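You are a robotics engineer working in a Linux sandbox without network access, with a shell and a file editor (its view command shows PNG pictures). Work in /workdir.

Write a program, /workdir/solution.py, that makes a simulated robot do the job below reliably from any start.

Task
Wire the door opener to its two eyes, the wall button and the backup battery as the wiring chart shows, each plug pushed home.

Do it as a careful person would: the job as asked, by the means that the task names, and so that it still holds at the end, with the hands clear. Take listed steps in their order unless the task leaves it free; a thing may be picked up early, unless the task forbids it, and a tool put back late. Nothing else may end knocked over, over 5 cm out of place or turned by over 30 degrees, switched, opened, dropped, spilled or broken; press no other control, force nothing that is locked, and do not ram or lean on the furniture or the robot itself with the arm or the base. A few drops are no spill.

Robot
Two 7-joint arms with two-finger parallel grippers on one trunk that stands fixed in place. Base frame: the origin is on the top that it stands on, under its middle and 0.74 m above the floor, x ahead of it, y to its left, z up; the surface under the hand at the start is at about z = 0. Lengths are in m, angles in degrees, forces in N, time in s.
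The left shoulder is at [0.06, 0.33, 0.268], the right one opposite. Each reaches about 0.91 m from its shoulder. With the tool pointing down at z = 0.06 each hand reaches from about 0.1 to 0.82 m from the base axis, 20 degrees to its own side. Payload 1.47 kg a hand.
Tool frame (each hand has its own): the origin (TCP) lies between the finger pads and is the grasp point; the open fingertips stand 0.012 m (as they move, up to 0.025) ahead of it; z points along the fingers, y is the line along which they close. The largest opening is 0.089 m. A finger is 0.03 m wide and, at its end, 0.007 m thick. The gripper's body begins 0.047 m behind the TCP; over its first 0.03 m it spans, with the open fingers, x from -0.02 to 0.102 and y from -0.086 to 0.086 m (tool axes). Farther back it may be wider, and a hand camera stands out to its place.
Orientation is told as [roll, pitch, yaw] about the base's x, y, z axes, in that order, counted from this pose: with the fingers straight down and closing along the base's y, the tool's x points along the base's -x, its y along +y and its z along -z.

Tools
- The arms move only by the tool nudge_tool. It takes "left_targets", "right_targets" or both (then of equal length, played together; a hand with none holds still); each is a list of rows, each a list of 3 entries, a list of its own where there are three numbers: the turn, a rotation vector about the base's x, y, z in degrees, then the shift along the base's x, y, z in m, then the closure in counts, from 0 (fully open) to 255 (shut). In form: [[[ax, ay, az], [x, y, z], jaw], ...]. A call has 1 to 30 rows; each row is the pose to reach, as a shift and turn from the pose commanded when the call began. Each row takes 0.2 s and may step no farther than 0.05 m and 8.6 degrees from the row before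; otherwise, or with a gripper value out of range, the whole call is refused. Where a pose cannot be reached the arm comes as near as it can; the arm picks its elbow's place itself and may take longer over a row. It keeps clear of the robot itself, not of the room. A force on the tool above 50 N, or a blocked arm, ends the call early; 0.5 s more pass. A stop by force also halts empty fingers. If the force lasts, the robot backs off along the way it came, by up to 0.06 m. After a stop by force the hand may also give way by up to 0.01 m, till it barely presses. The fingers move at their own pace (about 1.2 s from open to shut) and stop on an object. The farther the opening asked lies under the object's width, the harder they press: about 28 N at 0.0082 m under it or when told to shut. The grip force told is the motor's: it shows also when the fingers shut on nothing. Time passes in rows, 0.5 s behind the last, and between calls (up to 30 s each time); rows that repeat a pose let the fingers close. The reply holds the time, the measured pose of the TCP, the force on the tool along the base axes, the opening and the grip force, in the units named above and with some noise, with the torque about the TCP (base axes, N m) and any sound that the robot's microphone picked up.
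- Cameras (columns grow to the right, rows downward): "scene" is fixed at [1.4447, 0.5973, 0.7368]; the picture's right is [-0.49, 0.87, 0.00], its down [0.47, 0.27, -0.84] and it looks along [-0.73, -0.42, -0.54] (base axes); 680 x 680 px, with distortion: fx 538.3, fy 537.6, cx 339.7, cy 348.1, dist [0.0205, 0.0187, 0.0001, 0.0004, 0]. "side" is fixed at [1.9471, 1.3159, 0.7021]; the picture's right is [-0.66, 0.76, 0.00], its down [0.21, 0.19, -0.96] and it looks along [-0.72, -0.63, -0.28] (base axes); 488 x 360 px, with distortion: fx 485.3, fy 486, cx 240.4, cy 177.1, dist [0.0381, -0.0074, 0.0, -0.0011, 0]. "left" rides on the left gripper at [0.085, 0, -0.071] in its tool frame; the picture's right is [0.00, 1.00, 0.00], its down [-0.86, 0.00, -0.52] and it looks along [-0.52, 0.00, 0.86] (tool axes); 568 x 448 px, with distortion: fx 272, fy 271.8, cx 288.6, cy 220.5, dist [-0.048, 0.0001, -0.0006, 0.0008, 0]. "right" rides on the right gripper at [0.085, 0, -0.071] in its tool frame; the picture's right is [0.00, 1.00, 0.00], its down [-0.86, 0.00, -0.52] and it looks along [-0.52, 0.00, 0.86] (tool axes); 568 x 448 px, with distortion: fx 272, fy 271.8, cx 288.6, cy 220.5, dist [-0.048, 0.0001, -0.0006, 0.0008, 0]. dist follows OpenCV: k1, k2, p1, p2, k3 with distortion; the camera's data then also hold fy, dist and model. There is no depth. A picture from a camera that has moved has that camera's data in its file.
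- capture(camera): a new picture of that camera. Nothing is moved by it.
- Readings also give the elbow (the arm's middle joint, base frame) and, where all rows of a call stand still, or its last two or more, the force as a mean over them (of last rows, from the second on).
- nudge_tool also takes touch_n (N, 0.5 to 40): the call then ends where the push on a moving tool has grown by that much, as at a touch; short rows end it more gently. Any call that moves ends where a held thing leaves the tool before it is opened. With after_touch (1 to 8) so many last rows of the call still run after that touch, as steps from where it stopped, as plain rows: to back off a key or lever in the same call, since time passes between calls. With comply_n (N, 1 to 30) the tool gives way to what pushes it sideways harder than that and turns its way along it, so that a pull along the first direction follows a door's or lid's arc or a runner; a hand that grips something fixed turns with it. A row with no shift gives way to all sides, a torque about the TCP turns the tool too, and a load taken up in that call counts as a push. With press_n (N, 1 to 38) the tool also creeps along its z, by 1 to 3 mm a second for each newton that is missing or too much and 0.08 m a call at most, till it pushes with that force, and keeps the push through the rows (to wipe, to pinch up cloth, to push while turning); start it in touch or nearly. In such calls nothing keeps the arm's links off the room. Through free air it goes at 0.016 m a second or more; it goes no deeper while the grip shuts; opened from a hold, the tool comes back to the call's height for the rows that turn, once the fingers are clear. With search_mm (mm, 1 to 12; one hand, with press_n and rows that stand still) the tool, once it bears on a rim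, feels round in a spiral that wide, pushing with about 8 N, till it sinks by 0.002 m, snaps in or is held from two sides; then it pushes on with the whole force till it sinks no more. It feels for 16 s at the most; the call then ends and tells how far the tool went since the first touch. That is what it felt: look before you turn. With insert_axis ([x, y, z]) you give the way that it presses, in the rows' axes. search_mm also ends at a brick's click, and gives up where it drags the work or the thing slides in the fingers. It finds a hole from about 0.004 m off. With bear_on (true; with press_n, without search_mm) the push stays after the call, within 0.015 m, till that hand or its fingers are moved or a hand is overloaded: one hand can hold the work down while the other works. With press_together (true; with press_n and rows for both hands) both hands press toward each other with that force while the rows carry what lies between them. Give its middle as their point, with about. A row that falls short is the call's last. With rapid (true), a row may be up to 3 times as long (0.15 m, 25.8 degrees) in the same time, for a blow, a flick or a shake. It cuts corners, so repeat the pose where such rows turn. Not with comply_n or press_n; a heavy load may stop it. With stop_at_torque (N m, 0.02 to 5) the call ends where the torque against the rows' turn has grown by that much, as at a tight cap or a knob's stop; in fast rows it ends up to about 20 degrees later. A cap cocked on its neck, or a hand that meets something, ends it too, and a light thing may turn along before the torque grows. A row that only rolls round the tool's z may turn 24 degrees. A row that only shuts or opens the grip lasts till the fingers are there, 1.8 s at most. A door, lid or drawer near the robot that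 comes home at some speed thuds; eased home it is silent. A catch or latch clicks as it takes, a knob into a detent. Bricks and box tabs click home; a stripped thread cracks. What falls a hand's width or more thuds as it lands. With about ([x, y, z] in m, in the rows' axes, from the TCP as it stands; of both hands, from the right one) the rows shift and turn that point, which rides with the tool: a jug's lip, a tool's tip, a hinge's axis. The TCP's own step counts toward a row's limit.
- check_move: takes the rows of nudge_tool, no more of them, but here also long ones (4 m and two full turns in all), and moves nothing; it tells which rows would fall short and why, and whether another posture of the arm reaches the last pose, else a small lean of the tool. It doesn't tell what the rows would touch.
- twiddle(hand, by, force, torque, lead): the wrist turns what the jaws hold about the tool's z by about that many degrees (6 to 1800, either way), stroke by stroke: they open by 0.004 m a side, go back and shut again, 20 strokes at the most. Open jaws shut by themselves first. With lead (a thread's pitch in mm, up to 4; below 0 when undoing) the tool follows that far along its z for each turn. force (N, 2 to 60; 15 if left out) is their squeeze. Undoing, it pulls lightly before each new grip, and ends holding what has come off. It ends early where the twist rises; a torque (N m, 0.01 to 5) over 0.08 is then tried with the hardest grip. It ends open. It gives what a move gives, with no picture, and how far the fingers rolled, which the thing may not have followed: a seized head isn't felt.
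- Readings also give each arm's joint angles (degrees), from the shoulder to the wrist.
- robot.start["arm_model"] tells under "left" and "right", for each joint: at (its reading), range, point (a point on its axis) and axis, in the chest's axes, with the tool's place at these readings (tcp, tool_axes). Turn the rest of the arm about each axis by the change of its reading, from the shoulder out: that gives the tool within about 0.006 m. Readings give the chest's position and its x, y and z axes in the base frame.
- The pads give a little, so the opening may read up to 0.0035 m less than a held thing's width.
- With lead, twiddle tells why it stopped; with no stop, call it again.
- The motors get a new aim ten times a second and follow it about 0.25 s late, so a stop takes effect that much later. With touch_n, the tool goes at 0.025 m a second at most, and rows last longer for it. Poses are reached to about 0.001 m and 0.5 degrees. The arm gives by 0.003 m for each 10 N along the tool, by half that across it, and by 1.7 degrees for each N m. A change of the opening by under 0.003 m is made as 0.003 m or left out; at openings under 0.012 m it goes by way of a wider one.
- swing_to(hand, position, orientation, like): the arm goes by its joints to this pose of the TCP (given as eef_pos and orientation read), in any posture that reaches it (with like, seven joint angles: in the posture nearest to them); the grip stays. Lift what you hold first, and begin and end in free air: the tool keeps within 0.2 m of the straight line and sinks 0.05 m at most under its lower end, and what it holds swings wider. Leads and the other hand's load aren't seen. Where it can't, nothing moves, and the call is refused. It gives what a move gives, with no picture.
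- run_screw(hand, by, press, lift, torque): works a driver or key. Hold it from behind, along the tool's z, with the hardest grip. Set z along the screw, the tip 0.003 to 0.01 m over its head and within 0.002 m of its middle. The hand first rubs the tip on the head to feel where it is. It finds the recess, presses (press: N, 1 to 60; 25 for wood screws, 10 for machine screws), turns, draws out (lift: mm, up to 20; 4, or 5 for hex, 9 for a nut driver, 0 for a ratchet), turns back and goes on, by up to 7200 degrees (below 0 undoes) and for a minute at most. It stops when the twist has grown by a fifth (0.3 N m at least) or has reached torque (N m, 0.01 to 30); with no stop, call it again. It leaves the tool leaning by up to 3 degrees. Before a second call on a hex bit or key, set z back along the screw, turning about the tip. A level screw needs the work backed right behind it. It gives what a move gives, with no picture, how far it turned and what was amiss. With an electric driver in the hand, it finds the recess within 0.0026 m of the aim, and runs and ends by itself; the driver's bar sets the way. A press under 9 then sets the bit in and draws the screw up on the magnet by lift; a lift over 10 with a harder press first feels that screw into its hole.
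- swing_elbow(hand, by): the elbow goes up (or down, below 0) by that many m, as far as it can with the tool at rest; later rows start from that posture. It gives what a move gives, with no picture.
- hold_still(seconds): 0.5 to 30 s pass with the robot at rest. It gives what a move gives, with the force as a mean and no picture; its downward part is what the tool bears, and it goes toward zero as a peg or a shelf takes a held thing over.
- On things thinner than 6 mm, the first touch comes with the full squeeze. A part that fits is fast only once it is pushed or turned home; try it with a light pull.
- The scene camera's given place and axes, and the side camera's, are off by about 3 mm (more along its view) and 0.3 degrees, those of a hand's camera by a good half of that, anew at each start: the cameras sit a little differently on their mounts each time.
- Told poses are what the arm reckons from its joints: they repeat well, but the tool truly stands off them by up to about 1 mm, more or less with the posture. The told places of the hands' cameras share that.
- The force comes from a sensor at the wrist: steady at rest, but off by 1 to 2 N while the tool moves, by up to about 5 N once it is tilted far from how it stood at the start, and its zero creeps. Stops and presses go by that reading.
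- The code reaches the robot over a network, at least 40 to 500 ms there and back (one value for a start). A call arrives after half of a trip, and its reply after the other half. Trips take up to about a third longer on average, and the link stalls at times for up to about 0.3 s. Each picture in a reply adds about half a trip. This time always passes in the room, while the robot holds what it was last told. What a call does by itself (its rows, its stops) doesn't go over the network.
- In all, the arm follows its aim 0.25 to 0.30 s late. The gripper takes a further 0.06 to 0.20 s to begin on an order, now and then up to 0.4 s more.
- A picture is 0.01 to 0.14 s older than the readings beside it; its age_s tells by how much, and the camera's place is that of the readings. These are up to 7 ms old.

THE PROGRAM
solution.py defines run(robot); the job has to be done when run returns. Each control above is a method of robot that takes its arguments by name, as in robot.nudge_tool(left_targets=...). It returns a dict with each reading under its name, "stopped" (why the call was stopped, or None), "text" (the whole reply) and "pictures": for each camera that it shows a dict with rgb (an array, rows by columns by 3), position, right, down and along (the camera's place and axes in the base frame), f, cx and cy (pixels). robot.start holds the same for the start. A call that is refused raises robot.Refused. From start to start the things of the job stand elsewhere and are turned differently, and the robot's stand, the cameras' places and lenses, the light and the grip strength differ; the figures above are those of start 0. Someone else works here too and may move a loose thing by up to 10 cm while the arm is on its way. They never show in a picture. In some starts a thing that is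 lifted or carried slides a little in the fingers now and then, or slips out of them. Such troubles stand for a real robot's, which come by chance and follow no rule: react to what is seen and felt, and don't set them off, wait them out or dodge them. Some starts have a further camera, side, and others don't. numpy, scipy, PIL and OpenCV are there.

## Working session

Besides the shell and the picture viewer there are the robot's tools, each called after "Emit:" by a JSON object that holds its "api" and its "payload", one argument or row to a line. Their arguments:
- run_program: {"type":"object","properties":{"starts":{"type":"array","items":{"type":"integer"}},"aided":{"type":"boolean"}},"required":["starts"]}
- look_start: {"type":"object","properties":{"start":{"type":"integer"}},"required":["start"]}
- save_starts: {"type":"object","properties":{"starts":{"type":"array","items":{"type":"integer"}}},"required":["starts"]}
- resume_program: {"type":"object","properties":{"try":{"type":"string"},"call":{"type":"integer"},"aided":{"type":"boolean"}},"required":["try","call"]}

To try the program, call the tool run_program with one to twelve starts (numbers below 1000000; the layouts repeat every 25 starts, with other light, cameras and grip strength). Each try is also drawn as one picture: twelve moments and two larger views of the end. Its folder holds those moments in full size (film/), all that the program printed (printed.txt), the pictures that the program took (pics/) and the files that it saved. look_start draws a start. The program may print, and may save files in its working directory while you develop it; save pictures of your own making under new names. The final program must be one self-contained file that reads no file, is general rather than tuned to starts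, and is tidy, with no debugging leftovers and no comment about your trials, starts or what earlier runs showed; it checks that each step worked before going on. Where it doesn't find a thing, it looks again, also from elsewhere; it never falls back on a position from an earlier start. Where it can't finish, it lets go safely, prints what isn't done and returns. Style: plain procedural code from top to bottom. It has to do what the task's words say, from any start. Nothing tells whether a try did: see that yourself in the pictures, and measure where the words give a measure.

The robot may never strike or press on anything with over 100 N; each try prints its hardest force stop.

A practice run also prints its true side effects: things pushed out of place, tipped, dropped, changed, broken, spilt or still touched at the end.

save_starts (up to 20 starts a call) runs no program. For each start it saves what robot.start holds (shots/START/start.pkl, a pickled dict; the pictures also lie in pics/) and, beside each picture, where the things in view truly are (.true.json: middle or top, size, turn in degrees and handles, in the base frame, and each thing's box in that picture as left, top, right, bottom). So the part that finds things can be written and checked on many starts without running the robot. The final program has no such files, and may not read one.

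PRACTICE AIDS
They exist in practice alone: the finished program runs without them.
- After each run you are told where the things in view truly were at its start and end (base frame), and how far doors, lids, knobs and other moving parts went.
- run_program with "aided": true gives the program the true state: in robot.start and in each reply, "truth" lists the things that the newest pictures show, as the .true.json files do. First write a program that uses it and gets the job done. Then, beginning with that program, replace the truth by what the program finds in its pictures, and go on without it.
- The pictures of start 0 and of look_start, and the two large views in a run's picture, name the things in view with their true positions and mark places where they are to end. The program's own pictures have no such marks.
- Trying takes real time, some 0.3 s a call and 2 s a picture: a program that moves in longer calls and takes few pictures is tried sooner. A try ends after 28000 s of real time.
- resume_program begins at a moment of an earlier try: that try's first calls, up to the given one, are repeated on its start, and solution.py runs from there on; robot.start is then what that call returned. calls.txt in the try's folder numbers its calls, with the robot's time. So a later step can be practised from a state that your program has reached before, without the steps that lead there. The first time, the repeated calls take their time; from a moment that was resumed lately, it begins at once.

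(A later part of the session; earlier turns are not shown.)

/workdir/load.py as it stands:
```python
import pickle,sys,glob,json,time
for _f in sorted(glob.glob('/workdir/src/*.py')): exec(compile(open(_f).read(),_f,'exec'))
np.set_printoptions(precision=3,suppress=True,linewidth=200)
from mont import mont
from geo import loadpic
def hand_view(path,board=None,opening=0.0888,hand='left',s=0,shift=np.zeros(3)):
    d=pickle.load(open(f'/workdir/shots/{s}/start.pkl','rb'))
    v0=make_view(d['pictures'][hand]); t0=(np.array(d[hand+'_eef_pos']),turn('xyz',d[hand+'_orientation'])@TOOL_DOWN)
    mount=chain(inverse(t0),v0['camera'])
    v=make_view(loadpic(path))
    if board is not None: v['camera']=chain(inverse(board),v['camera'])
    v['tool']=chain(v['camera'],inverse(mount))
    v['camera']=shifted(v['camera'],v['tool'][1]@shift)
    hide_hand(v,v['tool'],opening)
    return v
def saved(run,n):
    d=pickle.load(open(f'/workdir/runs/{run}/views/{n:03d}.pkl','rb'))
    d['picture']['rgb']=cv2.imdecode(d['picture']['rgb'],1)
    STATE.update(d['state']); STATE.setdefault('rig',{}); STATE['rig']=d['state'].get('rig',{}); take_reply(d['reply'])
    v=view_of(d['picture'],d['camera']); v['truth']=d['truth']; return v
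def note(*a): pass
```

```bash
cd /workdir && ./sm 014; for s in 1 3 4 5 6 7; do echo == $s; ./lg 014_start$s | grep -E "# (pressed|held)" | cut -c1-120; done
```

```text
014_start1 snaps=8 aims=8 touches=12 spots=2 studies=10 looks=10 refused=0 other= | All eight plugs are home.
014_start3 snaps=8 aims=8 touches=14 spots=3 studies=11 looks=11 refused=0 other= | All eight plugs are home.
014_start4 snaps=8 aims=10 touches=12 spots=2 studies=10 looks=10 refused=0 other= | All eight plugs are home.
014_start5 snaps=8 aims=8 touches=26 spots=6 studies=20 looks=20 refused=0 other= | All eight plugs are home.
014_start6 snaps=8 aims=12 touches=14 spots=3 studies=11 looks=11 refused=0 other= | All eight plugs are home.
014_start7 snaps=8 aims=11 touches=10 spots=1 studies=9 looks=9 refused=0 other= | All eight plugs are home.
== 1
   # held 1.8249 -0.1949 0.0149 ('true-told', [0.2, -1.9, -0.1], -180.0, 90)
   # pressed [1.1011, 8.9999, 1.3] [0.4254, 0.4308, 0.3] True
   # held 1.851 0.0734 0.0149 ('true-told', [0.1, -1.5, -0.4], -180.0, 90)
   # pressed [0.2011, 8.8, 0.8] [0.1254, 0.2827, 0.3001] True
   # held 1.0216 0.0644 0.0149 ('true-told', [-0.3, -1.6, 0.4], -180.0, 90)
   # pressed [1.3011, 9.2998, 1.7] [0.1253, -0.6448, 0.5001] True
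   # held 1.5769 0.0663 0.0149 ('true-told', [-0.1, -2.0, -0.1], 180.0, 90)
   # pressed [-0.598, 16.6001, 1.1] [0.2252, -0.341, -0.2004] True
   # held 1.3202 0.1508 0.0152 ('true-told', [-0.7, -1.9, -0.2], 180.0, 90)
   # pressed [-0.3988, 10.1, 2.4] [0.3255, 0.7047, 0.3001] True
   # held 2.0703 0.9217 0.0152 ('true-told', [0.2, -2.7, 0.3], 180.0, 90)
   # pressed [3.1011, 9.4996, 4.8] [1.1253, 0.2878, 0.5995] True
   # held 1.3508 -0.4748 0.0152 ('true-told', [0.4, -2.5, -0.2], 180.0, 90)
   # pressed [-0.2986, 11.5, 2.2] [0.2254, 0.162, 0.1001] True
   # held 1.6324 -0.1532 0.0149 ('true-told', [0.2, -2.5, 0.6], 180.0, 90)
   # pressed [-2.2989, 9.0003, 1.4] [-0.7151, -0.4082, 0.131] True
== 3
   # held 1.2701 -0.4145 0.0151 ('true-told', [0.2, 0.1, 0.1], -180.0, 90)
   # pressed [2.3105, 15.7985, 1.0] [-0.1833, -1.3316, 0.3993] True
   # held 1.4622 0.3807 0.0151 ('true-told', [-0.6, 0.1, 0.3], 180.0, 88)
   # pressed [1.808, 11.9988, 0.1] [0.1166, -0.5317, 0.1007] True
   # held -0.0467 -1.4824 0.0151 ('true-told', [-0.6, -0.1, -0.7], -180.0, 90)
   # pressed [-1.0924, 11.4007, 2.9] [0.0165, -1.0319, 0.3007] True
   # held 0.6122 -1.481 0.0151 ('true-told', [0.2, 0.3, 0.4], -180.0, 90)
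   # pressed [0.7071, 10.5995, 1.1] [-0.0836, 0.0637, 0.3016] True
   # held 1.3278 0.0155 0.0148 ('true-told', [0.1, -0.8, -0.6], -180.0, 90)
   # pressed [-0.0894, 15.9001, 2.0] [0.5171, 0.3674, 0.1857] True
   # held 1.1457 -0.7148 0.0151 ('true-told', [0.2, -0.3, 0.0], 180.0, 90)
   # pressed [4.2099, 14.8972, 2.1] [1.1177, 0.8025, 0.5995] True
   # held 1.2821 -0.814 0.0151 ('true-told', [-0.3, -0.2, 0.0], -180.0, 90)
   # pressed [1.0059, 8.8993, 0.5] [0.1169, 0.3931, 0.6] True
   # held 1.3539 -0.9993 0.0157 ('true-told', [0.8, -1.0, -0.2], -174.0, 93)
   # held 1.8165 -1.7923 0.0151 ('true-told', [0.3, -0.3, 0.1], -180.0, 90)
   # pressed [-5.3874, 18.9036, 1.5] [-0.6928, -0.7019, 0.0184] True
== 4
   # held 1.539 -0.3509 0.0152 ('true-told', [-0.3, -0.9, -0.2], 180.0, 90)
   # pressed [0.1463, 13.8996, 1.1] [-0.113, 0.5522, 0.2999] True
   # held 0.9185 -0.4821 0.0152 ('true-told', [0.2, -0.5, 0.5], -180.0, 89)
   # pressed [0.9617, 18.4969, 1.7] [0.0819, -1.0795, 0.4006] True
   # held 0.5912 -0.66 0.0152 ('true-told', [-0.5, -0.6, 0.2], -179.0, 90)
   # pressed [0.4287, 8.5986, 1.7] [0.0864, 0.6032, 0.4002] True
   # held 0.7331 -1.2933 0.0147 ('true-told', [-0.3, -0.6, -0.2], -180.0, 90)
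   # pressed [0.0293, 8.8, 2.1] [0.3855, 0.7736, 0.4011] True
   # pressed [0.5427, 42.7984, -5.2] [-0.0342, -2.1047, -0.8487] False
   # held 2.001 -0.0634 0.0147 ('true-told', [0.0, -0.8, 0.2], -180.0, 90)
   # pressed [1.9603, 18.0936, -1.3] [0.0825, -0.2395, -0.0117] True
   # held 2.3808 0.6406 0.0152 ('true-told', [-0.5, -0.9, -0.1], 180.0, 90)
   # pressed [3.0563, 16.8899, 2.4] [0.7876, 1.9511, -0.1997] True
   # pressed [3.5456, 43.6884, 0.0] [0.7592, -3.7407, 0.0513] False
   # held 1.861 -0.2445 0.0147 ('true-told', [-0.1, -1.3, 0.2], 180.0, 90)
   # pressed [0.4577, 17.2986, -0.1] [0.2812, -0.3522, 0.2003] True
   # held 1.255 -1.8616 0.0152 ('true-told', [0.5, -1.8, -0.1], -179.0, 90)
   # pressed [-5.771, 8.7193, 2.1] [-0.8633, -1.0531, 0.5134] True
== 5
   # held 1.4643 -0.4614 0.0149 ('true-told', [0.3, -0.7, -0.0], 180.0, 90)
   # pressed [2.2827, 15.0026, 1.1] [0.2461, 0.6661, 0.3002] True
   # held 0.2043 -0.6823 0.0149 ('true-told', [-0.3, -0.4, -0.0], 180.0, 90)
   # pressed [2.3866, 11.6028, -2.4] [0.2453, 0.6077, -0.1974] True
   # held -4.4863 -1.1596 0.0149 ('true-told', [0.3, -1.5, -1.9], 180.0, 82)
   # held 1.7733 -6.3012 0.0151 ('true-told', [-0.2, -0.1, -1.1], 177.0, 108)
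   # held 0.9985 -1.1328 0.0149 ('true-told', [-0.6, -0.1, -0.7], -180.0, 90)
   # pressed [0.3835, 14.3005, 2.0] [0.3458, -0.0522, 0.3996] True
   # held 0.9685 -0.6835 0.0149 ('true-told', [-0.7, -0.0, -0.4], 180.0, 90)
   # pressed [1.385, 13.0016, 1.6] [0.3459, 0.0038, 0.099] True
   # held 2.1443 0.0394 0.0151 ('true-told', [-0.4, -1.2, 0.2], 179.0, 90)
   # pressed [6.582, 15.6076, 0.2] [1.5438, 1.783, 0.2992] True
   # held 0.9518 -1.1289 0.0151 ('true-told', [-0.1, 0.1, -0.1], -180.0, 90)
   # pressed [1.0785, 18.6013, 1.8] [0.6456, -0.0825, 0.2003] True
   # held 1.6344 -2.5243 0.0151 ('true-told', [0.2, -0.1, -0.0], -180.0, 90)
   # pressed [0.0833, 14.5001, -0.4] [-0.7272, 0.4471, 0.2451] True
   # held 1.4221 -0.5442 0.0149 ('true-told', [0.1, -0.2, 0.2], 180.0, 90)
   # pressed [1.6829, 14.802, 1.4] [0.445, 0.7279, 0.301] True
== 6
   # held 1.2961 -0.148 0.0147 ('true-told', [0.1, -1.0, 0.2], 180.0, 90)
   # pressed [-0.7871, 9.7011, 0.8] [0.0346, -0.0152, 0.4058] True
   # held 1.0414 -0.7694 0.0147 ('true-told', [0.7, -1.6, -0.0], 180.0, 90)
   # pressed [-1.0855, 10.9015, 2.3] [-0.0654, 0.4612, 0.3015] True
   # held 0.5619 -0.5249 0.0147 ('true-told', [-0.5, -0.8, -0.2], 180.0, 90)
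   # pressed [0.322, 16.4996, 1.4] [0.0318, -1.0599, 0.2004] True
   # held 1.0618 -0.5876 0.0152 ('true-told', [-0.3, -1.1, 0.1], -180.0, 90)
   # pressed [0.414, 10.4995, 0.1] [-0.0658, 0.5782, 0.1007] True
   # held 1.1231 -0.154 0.0152 ('true-told', [0.4, -1.8, 0.0], -180.0, 90)
   # pressed [0.6176, 13.1992, 0.9] [-0.0681, -0.8484, 0.2853] True
   # held 1.9085 0.3118 0.0152 ('true-told', [0.6, -1.5, -0.0], 179.0, 90)
   # pressed [3.1155, 11.5959, 0.0] [0.8324, -0.8632, 0.3002] True
   # held 1.5309 -0.186 0.0152 ('true-told', [-0.3, -1.5, 0.1], -180.0, 90)
   # pressed [-1.5825, 13.1021, 1.0] [-0.166, 0.6575, -0.099] True
   # held 2.4495 0.9377 0.0156 ('true-told', [0.5, -3.0, 0.8], -173.0, 93)
   # held 0.7389 -0.2109 0.0152 ('true-told', [-0.0, -0.2, 1.4], -180.0, 84)
   # held 0.3067 2.644 0.0147 ('true-told', [0.3, -0.1, 0.9], 180.0, 83)
   # held 0.2585 1.2563 0.0152 ('true-told', [-0.0, -0.8, 0.8], -180.0, 84)
   # held 0.103 1.493 0.0147 ('true-told', [-0.6, -0.1, 1.4], -180.0, 83)
   # held -3.7068 -0.6149 0.0147 ('true-told', [0.6, 2.4, 0.9], -180.0, 80)
   # held 0.9691 -1.4424 0.0152 ('true-told', [0.3, -1.6, 0.6], -179.0, 89)
   # pressed [-3.2756, 18.3044, 1.6] [-1.1454, -1.2396, 0.3093] True
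== 7
   # held 1.0771 -0.9944 0.0152 ('true-told', [0.4, 0.8, -0.2], 180.0, 90)
   # pressed [5.2819, 14.2067, 1.1] [0.9837, 0.2657, 0.3995] True
   # held 1.211 -0.2723 0.0152 ('true-told', [0.5, 0.7, 0.3], 180.0, 89)
   # pressed [3.5856, 11.3046, 3.0] [1.1842, 0.545, 0.8049] True
   # held 0.9733 -0.3757 0.0147 ('true-told', [0.8, 0.2, -0.1], -180.0, 90)
   # pressed [3.3841, 12.5043, 1.0] [0.6837, 0.3148, 0.1001] True
   # held 1.4616 -0.7854 0.0152 ('true-told', [1.1, 0.5, 0.3], 180.0, 90)
   # pressed [3.4851, 11.7044, 1.3] [0.6838, 0.6494, 0.3006] True
   # held 1.1051 -0.2595 0.0152 ('true-told', [0.3, 0.3, -0.3], 180.0, 90)
   # pressed [4.6775, 17.706, 0.7] [0.785, 0.5206, 0.3006] True
   # held 1.9302 0.1319 0.0147 ('true-told', [0.6, -0.4, 0.3], 180.0, 90)
   # held 2.1438 0.3986 0.0147 ('true-told', [1.3, 0.1, 0.5], -180.0, 90)
   # held 1.8946 0.0736 0.0147 ('true-told', [0.5, -0.4, 0.1], -180.0, 90)
   # held 2.1102 -0.2977 0.0147 ('true-told', [0.5, -0.7, 0.4], -180.0, 90)
   # pressed [-1.0117, 9.1987, 0.2] [-0.6163, 1.2346, 0.3002] True
   # held 1.838 0.0218 0.0152 ('true-told', [0.5, -0.0, -0.3], 180.0, 90)
   # pressed [5.7773, 17.8074, -0.6] [0.6846, 0.6866, 0.1003] True
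   # held 1.9567 -2.2812 0.0152 ('true-told', [0.8, 0.8, 1.0], -180.0, 90)
   # pressed [0.5883, 9.2008, 1.1] [0.1418, 0.5901, 0.3331] True
```

```bash
cd /workdir && echo == 4; ./lg 014_start4 | grep -E "# (stands|pressed|bears)" | cut -c1-130; echo == 7; ./lg 014_start7 | grep -E "# (mount|held|aim|bears|pressed|grasp)|touch_n': 6" | cut -c1-200 | sed -n '1p;30,52p'; echo == 6;  ./lg 014_start6 | grep -E "# (mount|held|aim|bears|pressed|grasp|spot)|touch_n': 6" | cut -c1-200 | sed -n '1p;46,90p'
```

```text
== 4
   # bears [0.1036, 5.5515, 0.3999]
   # pressed [0.1463, 13.8996, 1.1] [-0.113, 0.5522, 0.2999] True
   # stands backup battery [0.188, 0.0005, 0.05, 0.0001, -0.0001, -14.8003] 1.0
   # bears [0.2079, 6.7201, 0.2006]
   # pressed [0.9617, 18.4969, 1.7] [0.0819, -1.0795, 0.4006] True
   # stands opener BATTERY [0.0815, -0.0012, 0.05, 0.0001, -0.0001, -15.1239] 1.0
   # bears [0.121, 11.0031, 0.2002]
   # pressed [0.4287, 8.5986, 1.7] [0.0864, 0.6032, 0.4002] True
   # stands wall button [-0.1879, -0.0004, 0.05, 0.0001, -0.0001, -10.201] 1.0
   # bears [0.2011, 5.4743, 0.6011]
   # pressed [0.0293, 8.8, 2.1] [0.3855, 0.7736, 0.4011] True
   # stands opener BUTTON [-0.0809, 0.0021, 0.05, -0.0, -0.0, 1.3283] 1.0
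   # bears [0.2681, -1.4057, -0.1487]
   # pressed [0.5427, 42.7984, -5.2] [-0.0342, -2.1047, -0.8487] False
   # stands opener BUTTON [-0.0815, -0.0002, 0.05, 0.0, -0.0, -0.0339] 1.0
   # bears [0.2152, 9.5601, 0.0883]
   # pressed [1.9603, 18.0936, -1.3] [0.0825, -0.2395, -0.0117] True
   # stands opener RECEIVER [-0.0266, -0.0004, 0.05, 0.0001, -0.0001, -15.693] 1.0
   # bears [1.0182, 11.1504, -0.1997]
   # pressed [3.0563, 16.8899, 2.4] [0.7876, 1.9511, -0.1997] True
   # stands receiver eye [-0.2808, 0.0029, 0.05, -0.0, -0.0, -0.2707] 1.0
   # bears [0.5706, -0.34, 0.1513]
   # pressed [3.5456, 43.6884, 0.0] [0.7592, -3.7407, 0.0513] False
   # stands receiver eye [-0.2809, 0.0012, 0.05, -0.0, -0.0, 0.0935] 0.9950993
   # bears [0.3149, 9.7478, 0.3003]
   # pressed [0.4577, 17.2986, -0.1] [0.2812, -0.3522, 0.2003] True
   # stands opener SENDER [0.0271, -0.0007, 0.05, 0.0, -0.0, 1.3533] 1.0
   # bears [-0.4213, 11.5455, 0.6134]
   # pressed [-5.771, 8.7193, 2.1] [-0.8633, -1.0531, 0.5134] True
   # stands sender eye [0.2806, -0.0014, 0.05, -0.0001, -0.0, -5.1053] 1.0
   # stands wall button [-0.1882, -0.0007, 0.05, 0.0, -0.0, 8.5135] 1.0
   # stands receiver eye [-0.2806, -0.001, 0.05, -0.0, -0.0, -18.9212] 1.0
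   # stands opener BATTERY [0.0811, -0.0023, 0.05, 0.0001, -0.0001, -49.2977] 1.0
   # stands opener BUTTON [-0.0817, -0.0012, 0.05, -0.0, -0.0, -25.6577] 1.0
   # stands opener RECEIVER [-0.0274, -0.0014, 0.05, 0.0001, -0.0, -18.2088] 1.0
   # stands opener SENDER [0.0272, -0.0009, 0.05, -0.0001, -0.0, 16.9713] 0.9952339
   # stands backup battery [0.1878, -0.0008, 0.05, 0.0001, -0.0, -18.3518] 1.0
   # stands sender eye [0.2799, -0.0016, 0.05, 0.0, -0.0, -4.9703] 0.98157257
== 7
   # mount [-1.7525, -0.0627, 1.3965] board [564.1828, 154.1997, 0.0] -0.073 [0.8198000192642212, 0.941100001335144, 0.6819000244140625, 0.8399999737739563, 0.8845000267028809, 0.9143999814987183, 0.9
224.1  {n: 14, 'touch_n': 6} | [-26.2, 34.7, 72.2] [0.2, 18.9, -0.0] F [0.4, -0.1, -0.3] w 0.0147 stopped in row 10 : touch
   # bears [0.773, 9.9206, 0.6006]
   # pressed [4.6775, 17.706, 0.7] [0.785, 0.5206, 0.3006] True
   # grasp 126 ((0.0), np.True_, [0.0, 19.0, 0.0, 0.0, 0.025], 0, 0)
   # held 1.9302 0.1319 0.0147 ('true-told', [0.6, -0.4, 0.3], 180.0, 90)
   # aim [-0.2378, 18.1319, -0.4998]
263.4  {n: 14, 'touch_n': 6} | [-281.4, 39.1, 71.7] [0.1, 18.6, 0.3] F [0.5, 0.6, -0.7] w 0.0147 stopped in row 5 : touch
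   # bears [-0.4329, 14.2317, -0.0998]
   # held 2.1438 0.3986 0.0147 ('true-told', [1.3, 0.1, 0.5], -180.0, 90)
   # aim [-0.2372, 17.6319, 0.1002]
268.8  {n: 14, 'touch_n': 6} | [-281.5, 39.0, 73.9] [-0.0, 18.6, 0.3] F [0.1, 0.7, -0.6] w 0.0147 stopped in row 5 : touch
   # bears [-0.5327, 14.1316, -0.2998]
   # held 1.8946 0.0736 0.0147 ('true-told', [0.5, -0.4, 0.1], -180.0, 90)
   # aim [0.3618, 18.4327, 0.0002]
274.1  {n: 14, 'touch_n': 6} | [-281.0, 39.2, 68.3] [-0.1, 18.6, 0.2] F [0.2, 0.6, -0.5] w 0.0147 stopped in row 5 : touch
   # bears [-0.033, 14.3322, -0.8998]
   # held 2.1102 -0.2977 0.0147 ('true-told', [0.5, -0.7, 0.4], -180.0, 90)
   # aim [-0.0377, 18.0354, -0.0998]
280.7  {n: 14, 'touch_n': 6} | [-279.2, 30.0, 71.9] [0.2, 18.7, 0.1] F [-0.6, -1.1, -0.9] w 0.0147 stopped in row 11 : touch
   # bears [-0.7213, 5.1345, 0.1002]
   # pressed [-1.0117, 9.1987, 0.2] [-0.6163, 1.2346, 0.3002] True
   # grasp 822 ((0.0), np.True_, [0.0, 19.0, 0.0, 0.0, 0.025], 0, 0)
   # held 1.838 0.0218 0.0152 ('true-told', [0.5, -0.0, -0.3], 180.0, 90)
== 6
   # mount [-1.1983, 0.6867, 2.3769] board [565.8, 156.8, 0.0] 0.0764 [0.8248999714851379, 0.9404000043869019, 0.8830000162124634, 0.892799973487854, 0.927299976348877, 0.9269000291824341, 0.898299992
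   # grasp 162 ((3.6), np.True_, [-12.0, 26.0, 8.0, 0.0, 0.033], 0, 0)
   # held 2.4495 0.9377 0.0156 ('true-told', [0.5, -3.0, 0.8], -173.0, 93)
   # spot [0.272, 0.066, 0.0075, 45.0, 0.0, 0.0] [0.0528]
   # grasp 174 ((0.0), np.True_, [0.0, 19.0, 0.0, 0.0, 0.025], 0, 0)
   # held 0.7389 -0.2109 0.0152 ('true-told', [-0.0, -0.2, 1.4], -180.0, 84)
   # aim [0.4801, 18.0204, 0.6091]
402.1  {n: 14, 'touch_n': 6} | [273.9, 37.4, 69.6] [-0.3, 18.6, 19.7] F [-0.7, 1.4, 0.4] w 0.0152 stopped in row 10 : touch
   # bears [0.2718, 11.8206, -0.3909]
   # held 0.3067 2.644 0.0147 ('true-told', [0.3, -0.1, 0.9], 180.0, 83)
   # aim [-0.4202, 17.8216, -0.9909]
431.4  {n: 14, 'touch_n': 6} | [273.0, 36.3, 72.0] [-0.2, 19.0, 20.0] F [-2.0, 1.5, 0.2] w 0.0147 stops so far: 1 stopped in row 9 : touch
   # bears [-0.5296, 10.7217, -0.3909]
   # held 0.2585 1.2563 0.0152 ('true-told', [-0.0, -0.8, 0.8], -180.0, 84)
   # aim [0.5813, 18.9202, -0.0909]
463.5  {n: 14, 'touch_n': 6} | [274.2, 36.8, 67.1] [-0.0, 18.9, 20.0] F [-1.0, 1.7, 0.3] w 0.0152 stops so far: 2 stopped in row 10 : touch
   # bears [0.671, 11.2201, -0.2909]
   # held 0.103 1.493 0.0147 ('true-told', [-0.6, -0.1, 1.4], -180.0, 83)
   # aim [0.1802, 18.1174, -0.5909]
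492.5  {n: 14, 'touch_n': 6} | [276.4, 36.6, 69.8] [0.3, 18.3, 19.9] F [-0.9, 1.3, 0.4] w 0.0147 stops so far: 3 stopped in row 11 : touch
   # bears [0.3708, 11.0172, -0.1909]
   # held -3.7068 -0.6149 0.0147 ('true-told', [0.6, 2.4, 0.9], -180.0, 80)
   # spot [0.152, 0.05, 0.0075, 0.0, 0.0, 0.0] [0.0349]
   # grasp 707 ((0.0), np.True_, [0.0, 19.0, 0.0, 0.0, 0.025], 0, 0)
   # held 0.9691 -1.4424 0.0152 ('true-told', [0.3, -1.6, 0.6], -179.0, 89)
   # aim [-0.22, 17.8592, -0.3907]
557.3  {n: 14, 'touch_n': 6} | [273.1, 37.0, 70.2] [-0.4, 18.7, 19.7] F [-2.2, 1.4, 0.3] w 0.0152 stops so far: 4 stopped in row 9 : touch
   # bears [-0.4288, 11.2594, 0.2093]
   # pressed [-3.2756, 18.3044, 1.6] [-1.1454, -1.2396, 0.3093] True
```

```bash
cd /workdir && ./lg 014_start5 | grep -E "# (plugs|blocker|study|grasp|again|touch|held|spot|pressed)|heard|left the|leaves|no longer" | cut -c1-190
```

```text
   # plugs red [0.0178, 0.1027, 0.0075, -1.5249, 0.0, -0.0001] [0.1487, 0.0982, 0.0075, -2.8426, 0.0, -0.0]
   # blocker yellow [0.0443, 0.0399, 0.0075, -19.7445, 0.0, 0.0]
   # study yellow [0.045, 0.041, 0.0075, -20.0269, 0.0001, 0.0] [0.0454, 0.0421, 0.0098, -20.1905, -3.2552, 0.4137] True
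   # grasp 534 ((0.0), np.True_, [0.0, 19.0, 0.0, 0.0, 0.025], 0, 0)
   # again [-0.2382, 0.1473] -0.9597 1.0
   # touch 0.5513
   # spot [-0.024, 0.05, 0.0075, 0.0, 0.0, 0.0] [0.0349]
   # touch 0.1006
   # plugs red [0.0183, 0.1027, 0.0075, -4.2859, 0.0001, -0.0] [0.1485, 0.0985, 0.0075, -3.0437, 0.0, -0.0001]
   # blocker orange [0.1115, 0.1567, 0.0075, -29.8218, 0.0001, -0.0]
   # study orange [0.1122, 0.1572, 0.0075, -30.1389, 0.0001, -0.0] [0.1125, 0.1578, 0.0083, -30.1855, 0.2596, -0.2354] True
   # grasp 941 ((0.0), np.True_, [0.0, 19.0, 0.0, 0.0, 0.025], 0, 0)
   # again [-0.2692, -0.3706] -0.0843 1.0
   # touch 0.6513
   # spot [0.208, 0.178, 0.0075, 20.0, 0.0, 0.0] [0.039]
   # touch 0.1995
   # plugs red [0.0181, 0.1029, 0.0075, -4.5528, 0.0001, -0.0] [0.1483, 0.0988, 0.0075, -3.1617, 0.0, -0.0001]
   # study red [0.1488, 0.0991, 0.0075, -3.5542, 0.0, 0.0001] [0.1488, 0.0994, 0.0082, -3.6521, -1.5447, 1.1463] True
   # grasp 127 ((0.0), np.True_, [0.0, 19.0, 0.0, 0.0, 0.025], 0, 0)
   # again [0.4599, -0.1736] 0.2145 1.0
   # touch 0.6513
   # held 1.4643 -0.4614 0.0149 ('true-told', [0.3, -0.7, -0.0], 180.0, 90)
147.6  {n: 1} | [188.2, 25.8, 71.9] [0.1, 18.7, 0.1] F [2.7, 16.1, 1.0] w 0.0149 heard: snap
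   # pressed [2.2827, 15.0026, 1.1] [0.2461, 0.6661, 0.3002] True
   # plugs red [0.0175, 0.0992, 0.0075, -21.0019, 0.0, 0.0]
   # study red [0.0184, 0.1007, 0.0075, -20.0211, -0.0, 0.0] [0.0182, 0.1004, 0.0073, -20.7416, 0.7338, -0.1985] True
   # grasp 2173 ((14.2), False, [-24.0, 19.0, -26.0, 0.0, 0.044], 0, 15)
   # again [0.1603, -0.6483] 0.1633 1.0
   # touch -1.2549
   # plugs red [0.0134, 0.1012, 0.0075, -24.7585, 0.0, 0.0]
   # study red [0.0144, 0.1028, 0.0075, -24.042, 0.0, 0.0] [0.0143, 0.1028, 0.0077, -24.5394, 0.4996, -0.7536] True
   # grasp 2158 ((14.9), False, [-24.0, 19.0, -26.0, 0.003, 0.044], 4, 11)
   # again [0.5963, -0.195] 0.4712 0.93530107
   # touch -1.1549
   # plugs red [0.0129, 0.1015, 0.0075, -24.4865, 0.0, 0.0]
   # study red [0.0136, 0.1029, 0.0075, -24.5739, -0.0, 0.0] [0.0133, 0.1025, 0.0072, -25.4751, 0.097, -0.4223] True
   # grasp 2168 ((15.2), False, [-24.0, 19.0, -26.0, 0.003, 0.044], 4, 14)
   # again [0.6838, 0.2096] -0.1623 0.9302667
   # touch -1.3549
   # plugs red [0.0126, 0.1015, 0.0075, -25.5738, 0.0, 0.0]
   # study red [0.0134, 0.1029, 0.0075, -24.8251, 0.0001, 0.0001] [0.0135, 0.1033, 0.0084, -25.1141, -0.9384, 0.9211] True
   # grasp 2244 ((15.6), False, [-24.0, 19.0, -26.0, 0.003, 0.044], 5, 20)
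   # again [0.4989, -0.0042] 0.3234 0.9326598
   # touch -0.9549
   # plugs red [0.0126, 0.1019, 0.0075, -25.2614, 0.0, 0.0]
   # study red [0.0133, 0.103, 0.0075, -24.8303, 0.0, 0.0001] [0.0132, 0.1032, 0.0078, -25.4015, 0.0676, 0.9176] True
   # grasp 2185 ((15.4), False, [-24.0, 19.0, -26.0, 0.0, 0.044], 1, 30)
   # again [0.3873, -0.0196] -0.1094 0.9404227
   # touch -1.1549
   # plugs yellow [-0.0763, 0.0869, 0.0075, -18.258, 0.0, 0.0] [-0.0326, 0.0532, 0.0075, -26.4454, 0.0, 0.0001]
   # blocker green [-0.21, 0.1161, 0.0075, 0.4585, -0.0, 0.0]
   # study green [-0.2095, 0.1166, 0.0075, 0.6232, 0.0001, 0.0] [-0.2095, 0.1166, 0.0072, 0.5935, 1.8623, 0.7417] True
   # grasp 111 ((1.2), np.True_, [12.0, 19.0, 0.0, 0.0, 0.031], 0, 0)
   # again [0.1089, -0.0887] 0.2313 1.0
   # touch 0.4513
   # spot [-0.224, 0.098, 0.0075, 0.0, 0.0, 0.0] [0.0352]
   # touch 0.3901
   # plugs yellow [-0.0762, 0.0869, 0.0075, -18.9298, 0.0, 0.0] [-0.0327, 0.0532, 0.0075, -27.1221, 0.0001, 0.0001]
   # study yellow [-0.0765, 0.0874, 0.0075, -19.9751, 0.0, -0.0] [-0.0762, 0.0887, 0.0097, -20.4162, -2.1217, -0.0799] True
   # grasp 238 ((0.0), np.True_, [0.0, 19.0, 0.0, 0.0, 0.025], 0, 0)
   # again [0.2075, 0.3334] -0.2261 1.0
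   # touch 0.6513
   # held 0.2043 -0.6823 0.0149 ('true-told', [-0.3, -0.4, -0.0], 180.0, 90)
368.8  {n: 1} | [-187.8, 26.3, 71.5] [-0.2, 19.3, 0.3] F [3.1, 12.6, -2.7] w 0.0149 heard: snap
   # pressed [2.3866, 11.6028, -2.4] [0.2453, 0.6077, -0.1974] True
   # plugs yellow [-0.0473, 0.0116, 0.0075, -19.3687, 0.0001, 0.0001]
   # study yellow [-0.0486, 0.0122, 0.0075, -19.8106, 0.0002, 0.0001] [-0.0475, 0.0148, 0.0106, -18.0366, 4.5538, 3.7569] False
   # grasp 310 ((1.0), np.True_, [0.0, 26.0, 0.0, 0.0, 0.025], 0, 0)
   # again [0.5443, 0.2038] 1.1758 0.95841795
   # touch -1.719
   # held -4.4863 -1.1596 0.0149 ('true-told', [0.3, -1.5, -1.9], 180.0, 82)
   # spot [-0.08, 0.05, 0.0075, 0.0, 0.0, 0.0] [0.0456]
   # touch 4.7162
   # plugs yellow [-0.0865, 0.0363, 0.0075, -20.5813, 0.0, 0.0001]
   # study yellow [-0.0866, 0.0376, 0.0075, -19.6435, 0.0001, 0.0001] [-0.0858, 0.0394, 0.0099, -19.727, 0.2026, 1.7364] True
   # grasp 188 ((0.0), np.True_, [0.0, 19.0, 0.0, 0.0, 0.025], 0, 0)
   # again [0.1634, -0.8671] -0.1152 1.0
   # touch 0.7513
   # held 1.7733 -6.3012 0.0151 ('true-told', [-0.2, -0.1, -1.1], 177.0, 108)
   # spot [-0.112, 0.05, 0.0075, 0.0, 0.0, 0.0] [0.0386]
   # touch 5.6006
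   # plugs yellow [-0.1194, 0.047, 0.0075, -14.3508, 0.0, -0.0]
   # study yellow [-0.1196, 0.0485, 0.0075, -16.5357, 0.0, 0.0001] [-0.1195, 0.0492, 0.0088, -16.4805, -2.2915, 1.8652] True
   # grasp 180 ((0.0), np.True_, [0.0, 19.0, 0.0, 0.0, 0.025], 0, 0)
   # again [0.4833, 0.0784] 0.7318 1.0
   # touch 0.6513
   # held 0.9985 -1.1328 0.0149 ('true-told', [-0.6, -0.1, -0.7], -180.0, 90)
479.6  {n: 1} | [-80.7, 25.9, 72.0] [0.1, 19.2, 0.1] F [1.1, 15.3, 1.7] w 0.0149 heard: snap
   # pressed [0.3835, 14.3005, 2.0] [0.3458, -0.0522, 0.3996] True
   # plugs green [-0.3405, 0.1148, 0.0075, -0.1325, 0.0, 0.0] [-0.2254, 0.0972, 0.0075, -0.8379, 0.0, 0.0]
   # study green [-0.2249, 0.0975, 0.0075, -0.61, 0.0, -0.0] [-0.2248, 0.0975, 0.0072, -0.5123, 1.8328, -0.3831] True
   # grasp 788 ((0.0), np.True_, [0.0, 19.0, 0.0, 0.0, 0.025], 0, 0)
   # again [0.1677, 0.2485] 0.0154 1.0
   # touch 0.6513
   # held 0.9685 -0.6835 0.0149 ('true-told', [-0.7, -0.0, -0.4], 180.0, 90)
525.3  {n: 1} | [-26.7, 25.8, 71.8] [-0.0, 19.2, -0.0] F [1.6, 13.9, 1.3] w 0.0149 heard: snap
   # pressed [1.385, 13.0016, 1.6] [0.3459, 0.0038, 0.099] True
   # plugs green [-0.3245, 0.1129, 0.0075, -68.7185, 0.0, -0.0]
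   # study green [-0.3234, 0.1135, 0.0075, -69.061, -0.0, 0.0] [-0.3238, 0.1134, 0.0066, -69.0929, 1.5917, 0.1146] True
   # grasp 107 ((2.0), np.True_, [0.0, 19.0, 0.0, 0.0, 0.025], 0, 0)
   # again [-0.1995, -0.2072] 0.2174 1.0
   # touch 0.6513
   # held 2.1443 0.0394 0.0151 ('true-told', [-0.4, -1.2, 0.2], 179.0, 90)
568.3  {n: 1} | [-279.5, 27.5, 72.1] [-0.2, 19.1, 0.2] F [7.3, 16.5, 0.0] w 0.0149 heard: snap
   # pressed [6.582, 15.6076, 0.2] [1.5438, 1.783, 0.2992] True
   # plugs orange [0.2033, 0.175, 0.0075, 14.772, 0.0, 0.0001] [0.2254, 0.0894, 0.0075, -26.0851, -0.0, 0.0]
   # study orange [0.2035, 0.1755, 0.0075, 14.9389, 0.0, -0.0001] [0.2035, 0.1758, 0.0081, 15.0994, -0.6167, -0.9873] True
   # grasp 757 ((0.2), np.True_, [0.0, 19.0, 0.0, 0.0, 0.025], 2, 0)
   # again [-0.0226, -0.2935] -0.7021 1.0
   # touch 0.7513
   # held 0.9518 -1.1289 0.0151 ('true-told', [-0.1, 0.1, -0.1], -180.0, 90)
618.7  {n: 1} | [27.6, 26.1, 72.0] [-0.1, 19.4, -0.1] F [1.8, 19.5, 1.4] w 0.0151 heard: snap
   # pressed [1.0785, 18.6013, 1.8] [0.6456, -0.0825, 0.2003] True
   # plugs orange [0.2329, 0.0865, 0.0075, 34.5664, 0.0, -0.0001]
   # study orange [0.2324, 0.0867, 0.0075, 33.9927, 0.0001, -0.0001] [0.2321, 0.0872, 0.0082, 34.0289, -0.0327, -1.0617] True
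   # grasp 934 ((0.0), np.True_, [0.0, 19.0, 0.0, 0.0, 0.025], 0, 0)
   # again [0.0372, 0.1726] -0.4222 1.0
   # touch 0.5513
   # held 1.6344 -2.5243 0.0151 ('true-told', [0.2, -0.1, -0.0], -180.0, 90)
671.4  {n: 1} | [272.6, 26.1, 70.8] [0.2, 18.5, 19.8] F [1.0, 15.6, -0.8] w 0.0149 heard: snap
   # pressed [0.0833, 14.5001, -0.4] [-0.7272, 0.4471, 0.2451] True
   # plugs red [-0.0869, 0.1316, 0.0075, -69.9755, 0.0, -0.0]
   # study red [-0.0858, 0.1332, 0.0075, -71.6375, 0.0001, -0.0] [-0.0848, 0.1334, 0.0081, -71.3218, 5.6285, -3.0746] True
   # grasp 1940 ((20.7), False, [-12.0, 26.0, 26.0, -0.003, 0.038], 36, 75)
   # again [0.0007, 0.1262] -1.5213 1.0
   # touch -0.7394
   # plugs red [-0.0876, 0.1269, 0.0075, -63.4284, 0.0, -0.0001]
   # study red [-0.0858, 0.1274, 0.0075, -66.4143, 0.0001, -0.0] [-0.0854, 0.1279, 0.0086, -67.0236, 0.5067, -1.6518] True
   # grasp 2186 ((24.2), np.False_, [0.0, 19.0, 8.0, -0.003, 0.027], 179, 77)
   # again [-1.0336, -0.3278] -1.0414 1.0
   # touch 0.9347
   # spot [0.0, 0.09, 0.0075, 0.0, 0.0, 0.0] [0.0358]
   # touch -0.5394
   # plugs red [-0.0114, 0.0918, 0.0075, -31.6716, 0.0, 0.0001]
   # study red [-0.01, 0.0933, 0.0075, -31.957, 0.0001, -0.0] [-0.0098, 0.0936, 0.0083, -31.9562, -0.8267, 0.0986] True
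   # grasp 604 ((0.0), np.True_, [0.0, 19.0, 0.0, 0.0, 0.025], 0, 0)
   # again [-0.0169, -0.214] -0.0903 1.0
   # touch 0.7513
   # held 1.4221 -0.5442 0.0149 ('true-told', [0.1, -0.2, 0.2], 180.0, 90)
799.0  {n: 1} | [81.4, 26.7, 72.0] [-0.3, 19.0, 0.3] F [2.2, 15.7, 1.0] w 0.0149 heard: snap
   # pressed [1.6829, 14.802, 1.4] [0.445, 0.7279, 0.301] True
```

```bash
cd /workdir && ./lg 014_start6 | awk '/^39[0-9]\./{f=1} /^44[0-9]\./{f=0} f' | cut -c1-260; python - <<'EOF'
import json,glob
for s in (0,1,13):
    t=json.load(open(glob.glob(f'/workdir/shots/{s}/pics/*scene.true.json')[0]))
    t=t if isinstance(t,list) else t.get('things',t)
    print(s,[(x['name'],x.get('centre'),x.get('size')) for x in t if 'plug' not in x['name'] and 'lead' not in x['name']])
EOF
```

```text
391.3  {n: 8, 'touch_n': 3} | [256.0, 81.5, 28.4] [47.0, 19.0, -0.0] F [-0.7, 0.3, 1.0] w 0.0253 stopped in row 8 : touch
   # touch 0.3513
392.2  {n: 1} | [254.6, 81.9, 29.1] [47.0, 19.0, -0.0] F [-0.8, 0.5, 0.4] w 0.0253
393.6  {n: 1} | [254.7, 81.9, 29.2] [47.0, 19.0, -0.0] F [-0.9, 0.4, 0.5] w 0.0147
396.5  {n: 10} | [274.2, 67.6, 69.8] [-0.0, 19.0, 20.1] F [-0.9, 0.4, 0.3] w 0.0152
   # held 0.7389 -0.2109 0.0152 ('true-told', [-0.0, -0.2, 1.4], -180.0, 84)
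397.8  {n: 1} | [274.1, 48.7, 69.8] [-0.0, 19.0, 20.1] F [-1.1, 0.4, 0.0] w 0.0152
398.6  {n: 1} | [272.9, 45.6, 70.5] [0.0, 19.0, 20.2] F [-1.0, 0.6, 0.4] w 0.0152
399.5  {n: 1} | [274.1, 43.6, 70.6] [0.0, 18.8, 19.5] F [-1.0, 0.6, 0.4] w 0.0152
   # aim [0.4801, 18.0204, 0.6091]
402.1  {n: 14, 'touch_n': 6} | [273.9, 37.4, 69.6] [-0.3, 18.6, 19.7] F [-0.7, 1.4, 0.4] w 0.0152 stopped in row 10 : touch
   # bears [0.2718, 11.8206, -0.3909]
403.0  {n: 1} | [273.5, 37.4, 69.8] [0.2, 19.2, 20.1] F [-0.6, 3.2, -0.1] w 0.0152
403.9  {n: 1} | [273.5, 37.4, 69.9] [0.1, 19.0, 20.0] F [-1.7, 5.5, 0.8] w 0.0152
404.8  {n: 1} | [273.7, 37.3, 70.1] [0.2, 18.8, 20.1] F [-1.8, 7.4, 0.0] w 0.0147
405.7  {n: 1} | [273.9, 37.3, 70.0] [0.0, 18.9, 19.9] F [-2.6, 9.0, 0.5] w 0.0147
406.6  {n: 1} | [273.5, 37.2, 70.2] [0.0, 18.6, 20.2] F [-0.5, 10.2, 0.9] w 0.0147
407.5  {n: 1} | [274.1, 37.5, 70.0] [-0.1, 19.2, 19.8] F [-2.9, 12.2, 0.7] w 0.0147
408.4  {n: 1} | [273.8, 37.3, 70.3] [-0.1, 18.6, 20.2] F [-1.6, 13.5, 1.1] w 0.0147
409.2  {n: 1} | [273.6, 37.3, 70.2] [0.3, 18.8, 20.0] F [-1.0, 14.7, 0.5] w 0.0147
410.1  {n: 1} | [273.9, 37.4, 70.0] [-0.0, 19.0, 19.9] F [-2.2, 17.1, 0.5] w 0.0147
411.0  {n: 1} | [273.6, 37.5, 69.9] [0.2, 19.1, 20.4] F [-0.6, 18.3, 0.3] w 0.0147
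412.0  {n: 1} | [273.9, 37.3, 70.3] [-0.1, 18.6, 19.9] F [-2.1, 20.9, 0.8] w 0.0147
412.9  {n: 1} | [273.8, 37.3, 70.3] [0.0, 18.5, 19.9] F [-1.1, 21.7, 0.5] w 0.0147
414.0  {n: 1} | [273.8, 37.6, 69.8] [0.2, 19.3, 20.0] F [0.0, 22.5, 0.1] w 0.0147
414.9  {n: 1} | [274.1, 37.4, 70.2] [-0.2, 18.8, 19.8] F [-3.9, 25.1, 1.9] w 0.0147
415.8  {n: 1} | [273.5, 37.5, 69.9] [0.3, 18.9, 20.3] F [-0.5, 25.2, 0.5] w 0.0147
416.7  {n: 1} | [273.8, 37.4, 70.0] [-0.0, 18.8, 20.1] F [-0.5, 27.3, 0.7] w 0.0147
417.6  {n: 1} | [273.9, 37.4, 70.1] [-0.2, 18.8, 20.0] F [-3.0, 28.5, 1.1] w 0.0147
418.5  {n: 1} | [273.5, 37.4, 70.0] [0.4, 18.9, 20.1] F [1.2, 28.6, 0.4] w 0.0147
419.4  {n: 1} | [274.0, 37.5, 70.0] [-0.1, 18.9, 20.0] F [-1.4, 30.9, 0.8] w 0.0147
420.3  {n: 1} | [274.0, 37.5, 70.1] [-0.2, 18.8, 20.0] F [-2.1, 32.1, 1.1] w 0.0147
421.2  {n: 1} | [273.8, 37.6, 69.8] [0.2, 19.3, 19.8] F [-2.0, 33.5, 1.2] w 0.0147
422.1  {n: 1} | [273.4, 37.3, 70.2] [0.3, 18.6, 20.4] F [0.6, 32.8, -0.1] w 0.0147
423.0  {n: 1} | [273.9, 37.5, 70.0] [-0.0, 19.1, 19.8] F [-0.9, 34.7, 0.8] w 0.0147
424.5  {n: 1} | [274.0, 37.4, 70.2] [-0.3, 18.9, 20.1] F [-1.2, 2.2, 0.0] w 0.0147 stops so far: 1 stopped in row 1 : the arm was blocked; the commanded pose is now the measured one
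426.0  {n: 4} | [273.6, 52.1, 70.4] [-0.2, 19.0, 20.0] F [-0.9, 0.7, 0.2] w 0.0147 stops so far: 1
   # held 0.3067 2.644 0.0147 ('true-told', [0.3, -0.1, 0.9], 180.0, 83)
427.1  {n: 1} | [274.2, 48.2, 71.7] [-0.3, 18.9, 20.1] F [-1.0, 0.6, 0.0] w 0.0147 stops so far: 1
428.0  {n: 1} | [273.4, 45.8, 73.1] [0.2, 18.9, 20.1] F [-1.0, 0.9, 0.1] w 0.0147 stops so far: 1
428.9  {n: 1} | [273.2, 43.4, 71.4] [0.3, 19.0, 20.0] F [-0.9, 0.8, 0.2] w 0.0147 stops so far: 1
   # aim [-0.4202, 17.8216, -0.9909]
431.4  {n: 14, 'touch_n': 6} | [273.0, 36.3, 72.0] [-0.2, 19.0, 20.0] F [-2.0, 1.5, 0.2] w 0.0147 stops so far: 1 stopped in row 9 : touch
   # bears [-0.5296, 10.7217, -0.3909]
432.3  {n: 1} | [273.2, 36.7, 72.1] [0.0, 19.1, 19.8] F [-5.0, 3.4, 0.1] w 0.0147 stops so far: 1
433.2  {n: 1} | [273.1, 36.6, 72.1] [0.1, 19.0, 19.9] F [-4.3, 4.5, 0.3] w 0.0147 stops so far: 1
434.1  {n: 1} | [273.1, 36.5, 72.3] [0.1, 18.9, 19.9] F [-5.7, 6.7, 0.8] w 0.0147 stops so far: 1
435.0  {n: 1} | [272.0, 33.3, 72.0] [-0.2, 18.8, 20.0] F [-2.3, 5.0, -1.0] w 0.0147 stops so far: 1
435.8  {n: 1} | [272.0, 33.3, 71.8] [-0.1, 19.1, 19.9] F [-6.0, 7.7, 0.2] w 0.0147 stops so far: 1
436.7  {n: 1} | [272.2, 33.1, 71.9] [-0.4, 19.0, 19.8] F [-9.7, 9.6, 0.1] w 0.0147 stops so far: 1
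437.6  {n: 1} | [272.1, 32.4, 72.3] [-0.0, 18.8, 20.1] F [-9.5, 10.3, 0.4] w 0.0152 stops so far: 1
438.6  {n: 1} | [272.0, 32.2, 72.4] [0.1, 18.7, 20.1] F [-9.3, 11.6, 0.1] w 0.0152 stops so far: 1
439.5  {n: 1} | [272.0, 32.3, 72.1] [0.5, 19.2, 19.8] F [-8.1, 13.3, -0.1] w 0.0152 stops so far: 1
0 []
1 []
13 []
```

```bash
cd /workdir && cat show.py; grep -nE "# (view|study|plugs|again|touch|held|spot)" runs/014_start5/log.txt | cut -c1-60 | sed -n '40,70p;100,150p' | tr '\n' ';' | tr -s ' '
```

```text
# show.py run [n ...] : saved views (default: the surveys)
exec(open('load.py').read())
import re
run=sys.argv[1]; ns=[int(a) for a in sys.argv[2:] if a.isdigit()]
if not ns:
    last=None
    for l in open(f'runs/{run}/log.txt'):
        m=re.match(r'\s+# view (\d+)',l)
        if m: last=int(m.group(1))
        if l.startswith('   # plugs'): ns.append(last)
    ns.append(last)
ims=[saved(run,n)['rgb'][:(448 if 'full' in sys.argv else 300),:,::-1] for n in ns]
mont(ims,3,'v/a.png',ns)
97: # view 23 left;98: # held 1.4643 -0.4614 0.0149 ('true-told', [0.3, -0.7,;122: # view 24 left;125: # view 25 left;127: # view 26 left;128: # plugs red [0.0175, 0.0992, 0.0075, -21.0019, 0.0, 0;130: # view 27 left;132: # view 28 left;134: # view 29 left;135: # study red [0.0184, 0.1007, 0.0075, -20.0211, -0.0, ;138: # view 30 left;139: # again [0.1603, -0.6483] 0.1633 1.0;142: # touch -1.2549;148: # view 31 left;150: # view 32 left;151: # plugs red [0.0134, 0.1012, 0.0075, -24.7585, 0.0, 0;153: # view 33 left;155: # view 34 left;157: # view 35 left;158: # study red [0.0144, 0.1028, 0.0075, -24.042, 0.0, 0.;161: # view 36 left;162: # again [0.5963, -0.195] 0.4712 0.93530107;165: # touch -1.1549;171: # view 37 left;173: # view 38 left;174: # plugs red [0.0129, 0.1015, 0.0075, -24.4865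, 0.0, 0;176: # view 39 left;178: # view 40 left;180: # view 41 left;181: # study red [0.0136, 0.1029, 0.0075, -24.5739, -0.0, ;184: # view 42 left;254: # view 60 left;255: # again [0.1089, -0.0887] 0.2313 1.0;258: # touch 0.4513;261: # spot [-0.224, 0.098, 0.0075, 0.0, 0.0, 0.0] [0.0352;265: # touch 0.3901;270: # view 61 left;272: # view 62 left;273: # plugs yellow [-0.0762, 0.0869, 0.0075, -18.9298, 0.;275: # view 63 left;277: # view 64 left;279: # view 65 left;280: # study yellow [-0.0765, 0.0874, 0.0075, -19.9751, 0.;283: # view 66 left;284: # again [0.2075, 0.3334] -0.2261 1.0;287: # touch 0.6513;291: # view 67 left;292: # held 0.2043 -0.6823 0.0149 ('true-told', [-0.3, -0.;311: # view 68 left;314: # view 69 left;316: # view 70 left;317: # plugs yellow [-0.0473, 0.0116, 0.0075, -19.3687, 0.;319: # view 71 left;321: # view 72 left;323: # view 73 left;324: # study yellow [-0.0486, 0.0122, 0.0075, -19.8106, 0.;327: # view 74 left;328: # again [0.5443, 0.2038] 1.1758 0.95841795;331: # touch -1.719;335: # view 75 left;336: # held -4.4863 -1.1596 0.0149 ('true-told', [0.3, -1.;337: # spot [-0.08, 0.05, 0.0075, 0.0, 0.0, 0.0] [0.0456];341: # touch 4.7162;346: # view 76 left;348: # view 77 left;349: # plugs yellow [-0.0865, 0.0363, 0.0075, -20.5813, 0.;351: # view 78 left;353: # view 79 left;355: # view 80 left;356: # study yellow [-0.0866, 0.0376, 0.0075, -19.6435, 0.;359: # view 81 left;360: # again [0.1634, -0.8671] -0.1152 1.0;363: # touch 0.7513;367: # view 82 left;368: # held 1.7733 -6.3012 0.0151 ('true-told', [-0.2, -0.;369: # spot [-0.112, 0.05, 0.0075, 0.0, 0.0, 0.0] [0.0386];373: # touch 5.6006;378: # view 83 left;380: # view 84 left;381: # plugs yellow [-0.1194, 0.047, 0.0075, -14.3508, 0.0;383: # view 85 left;385: # view 86 left;
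```

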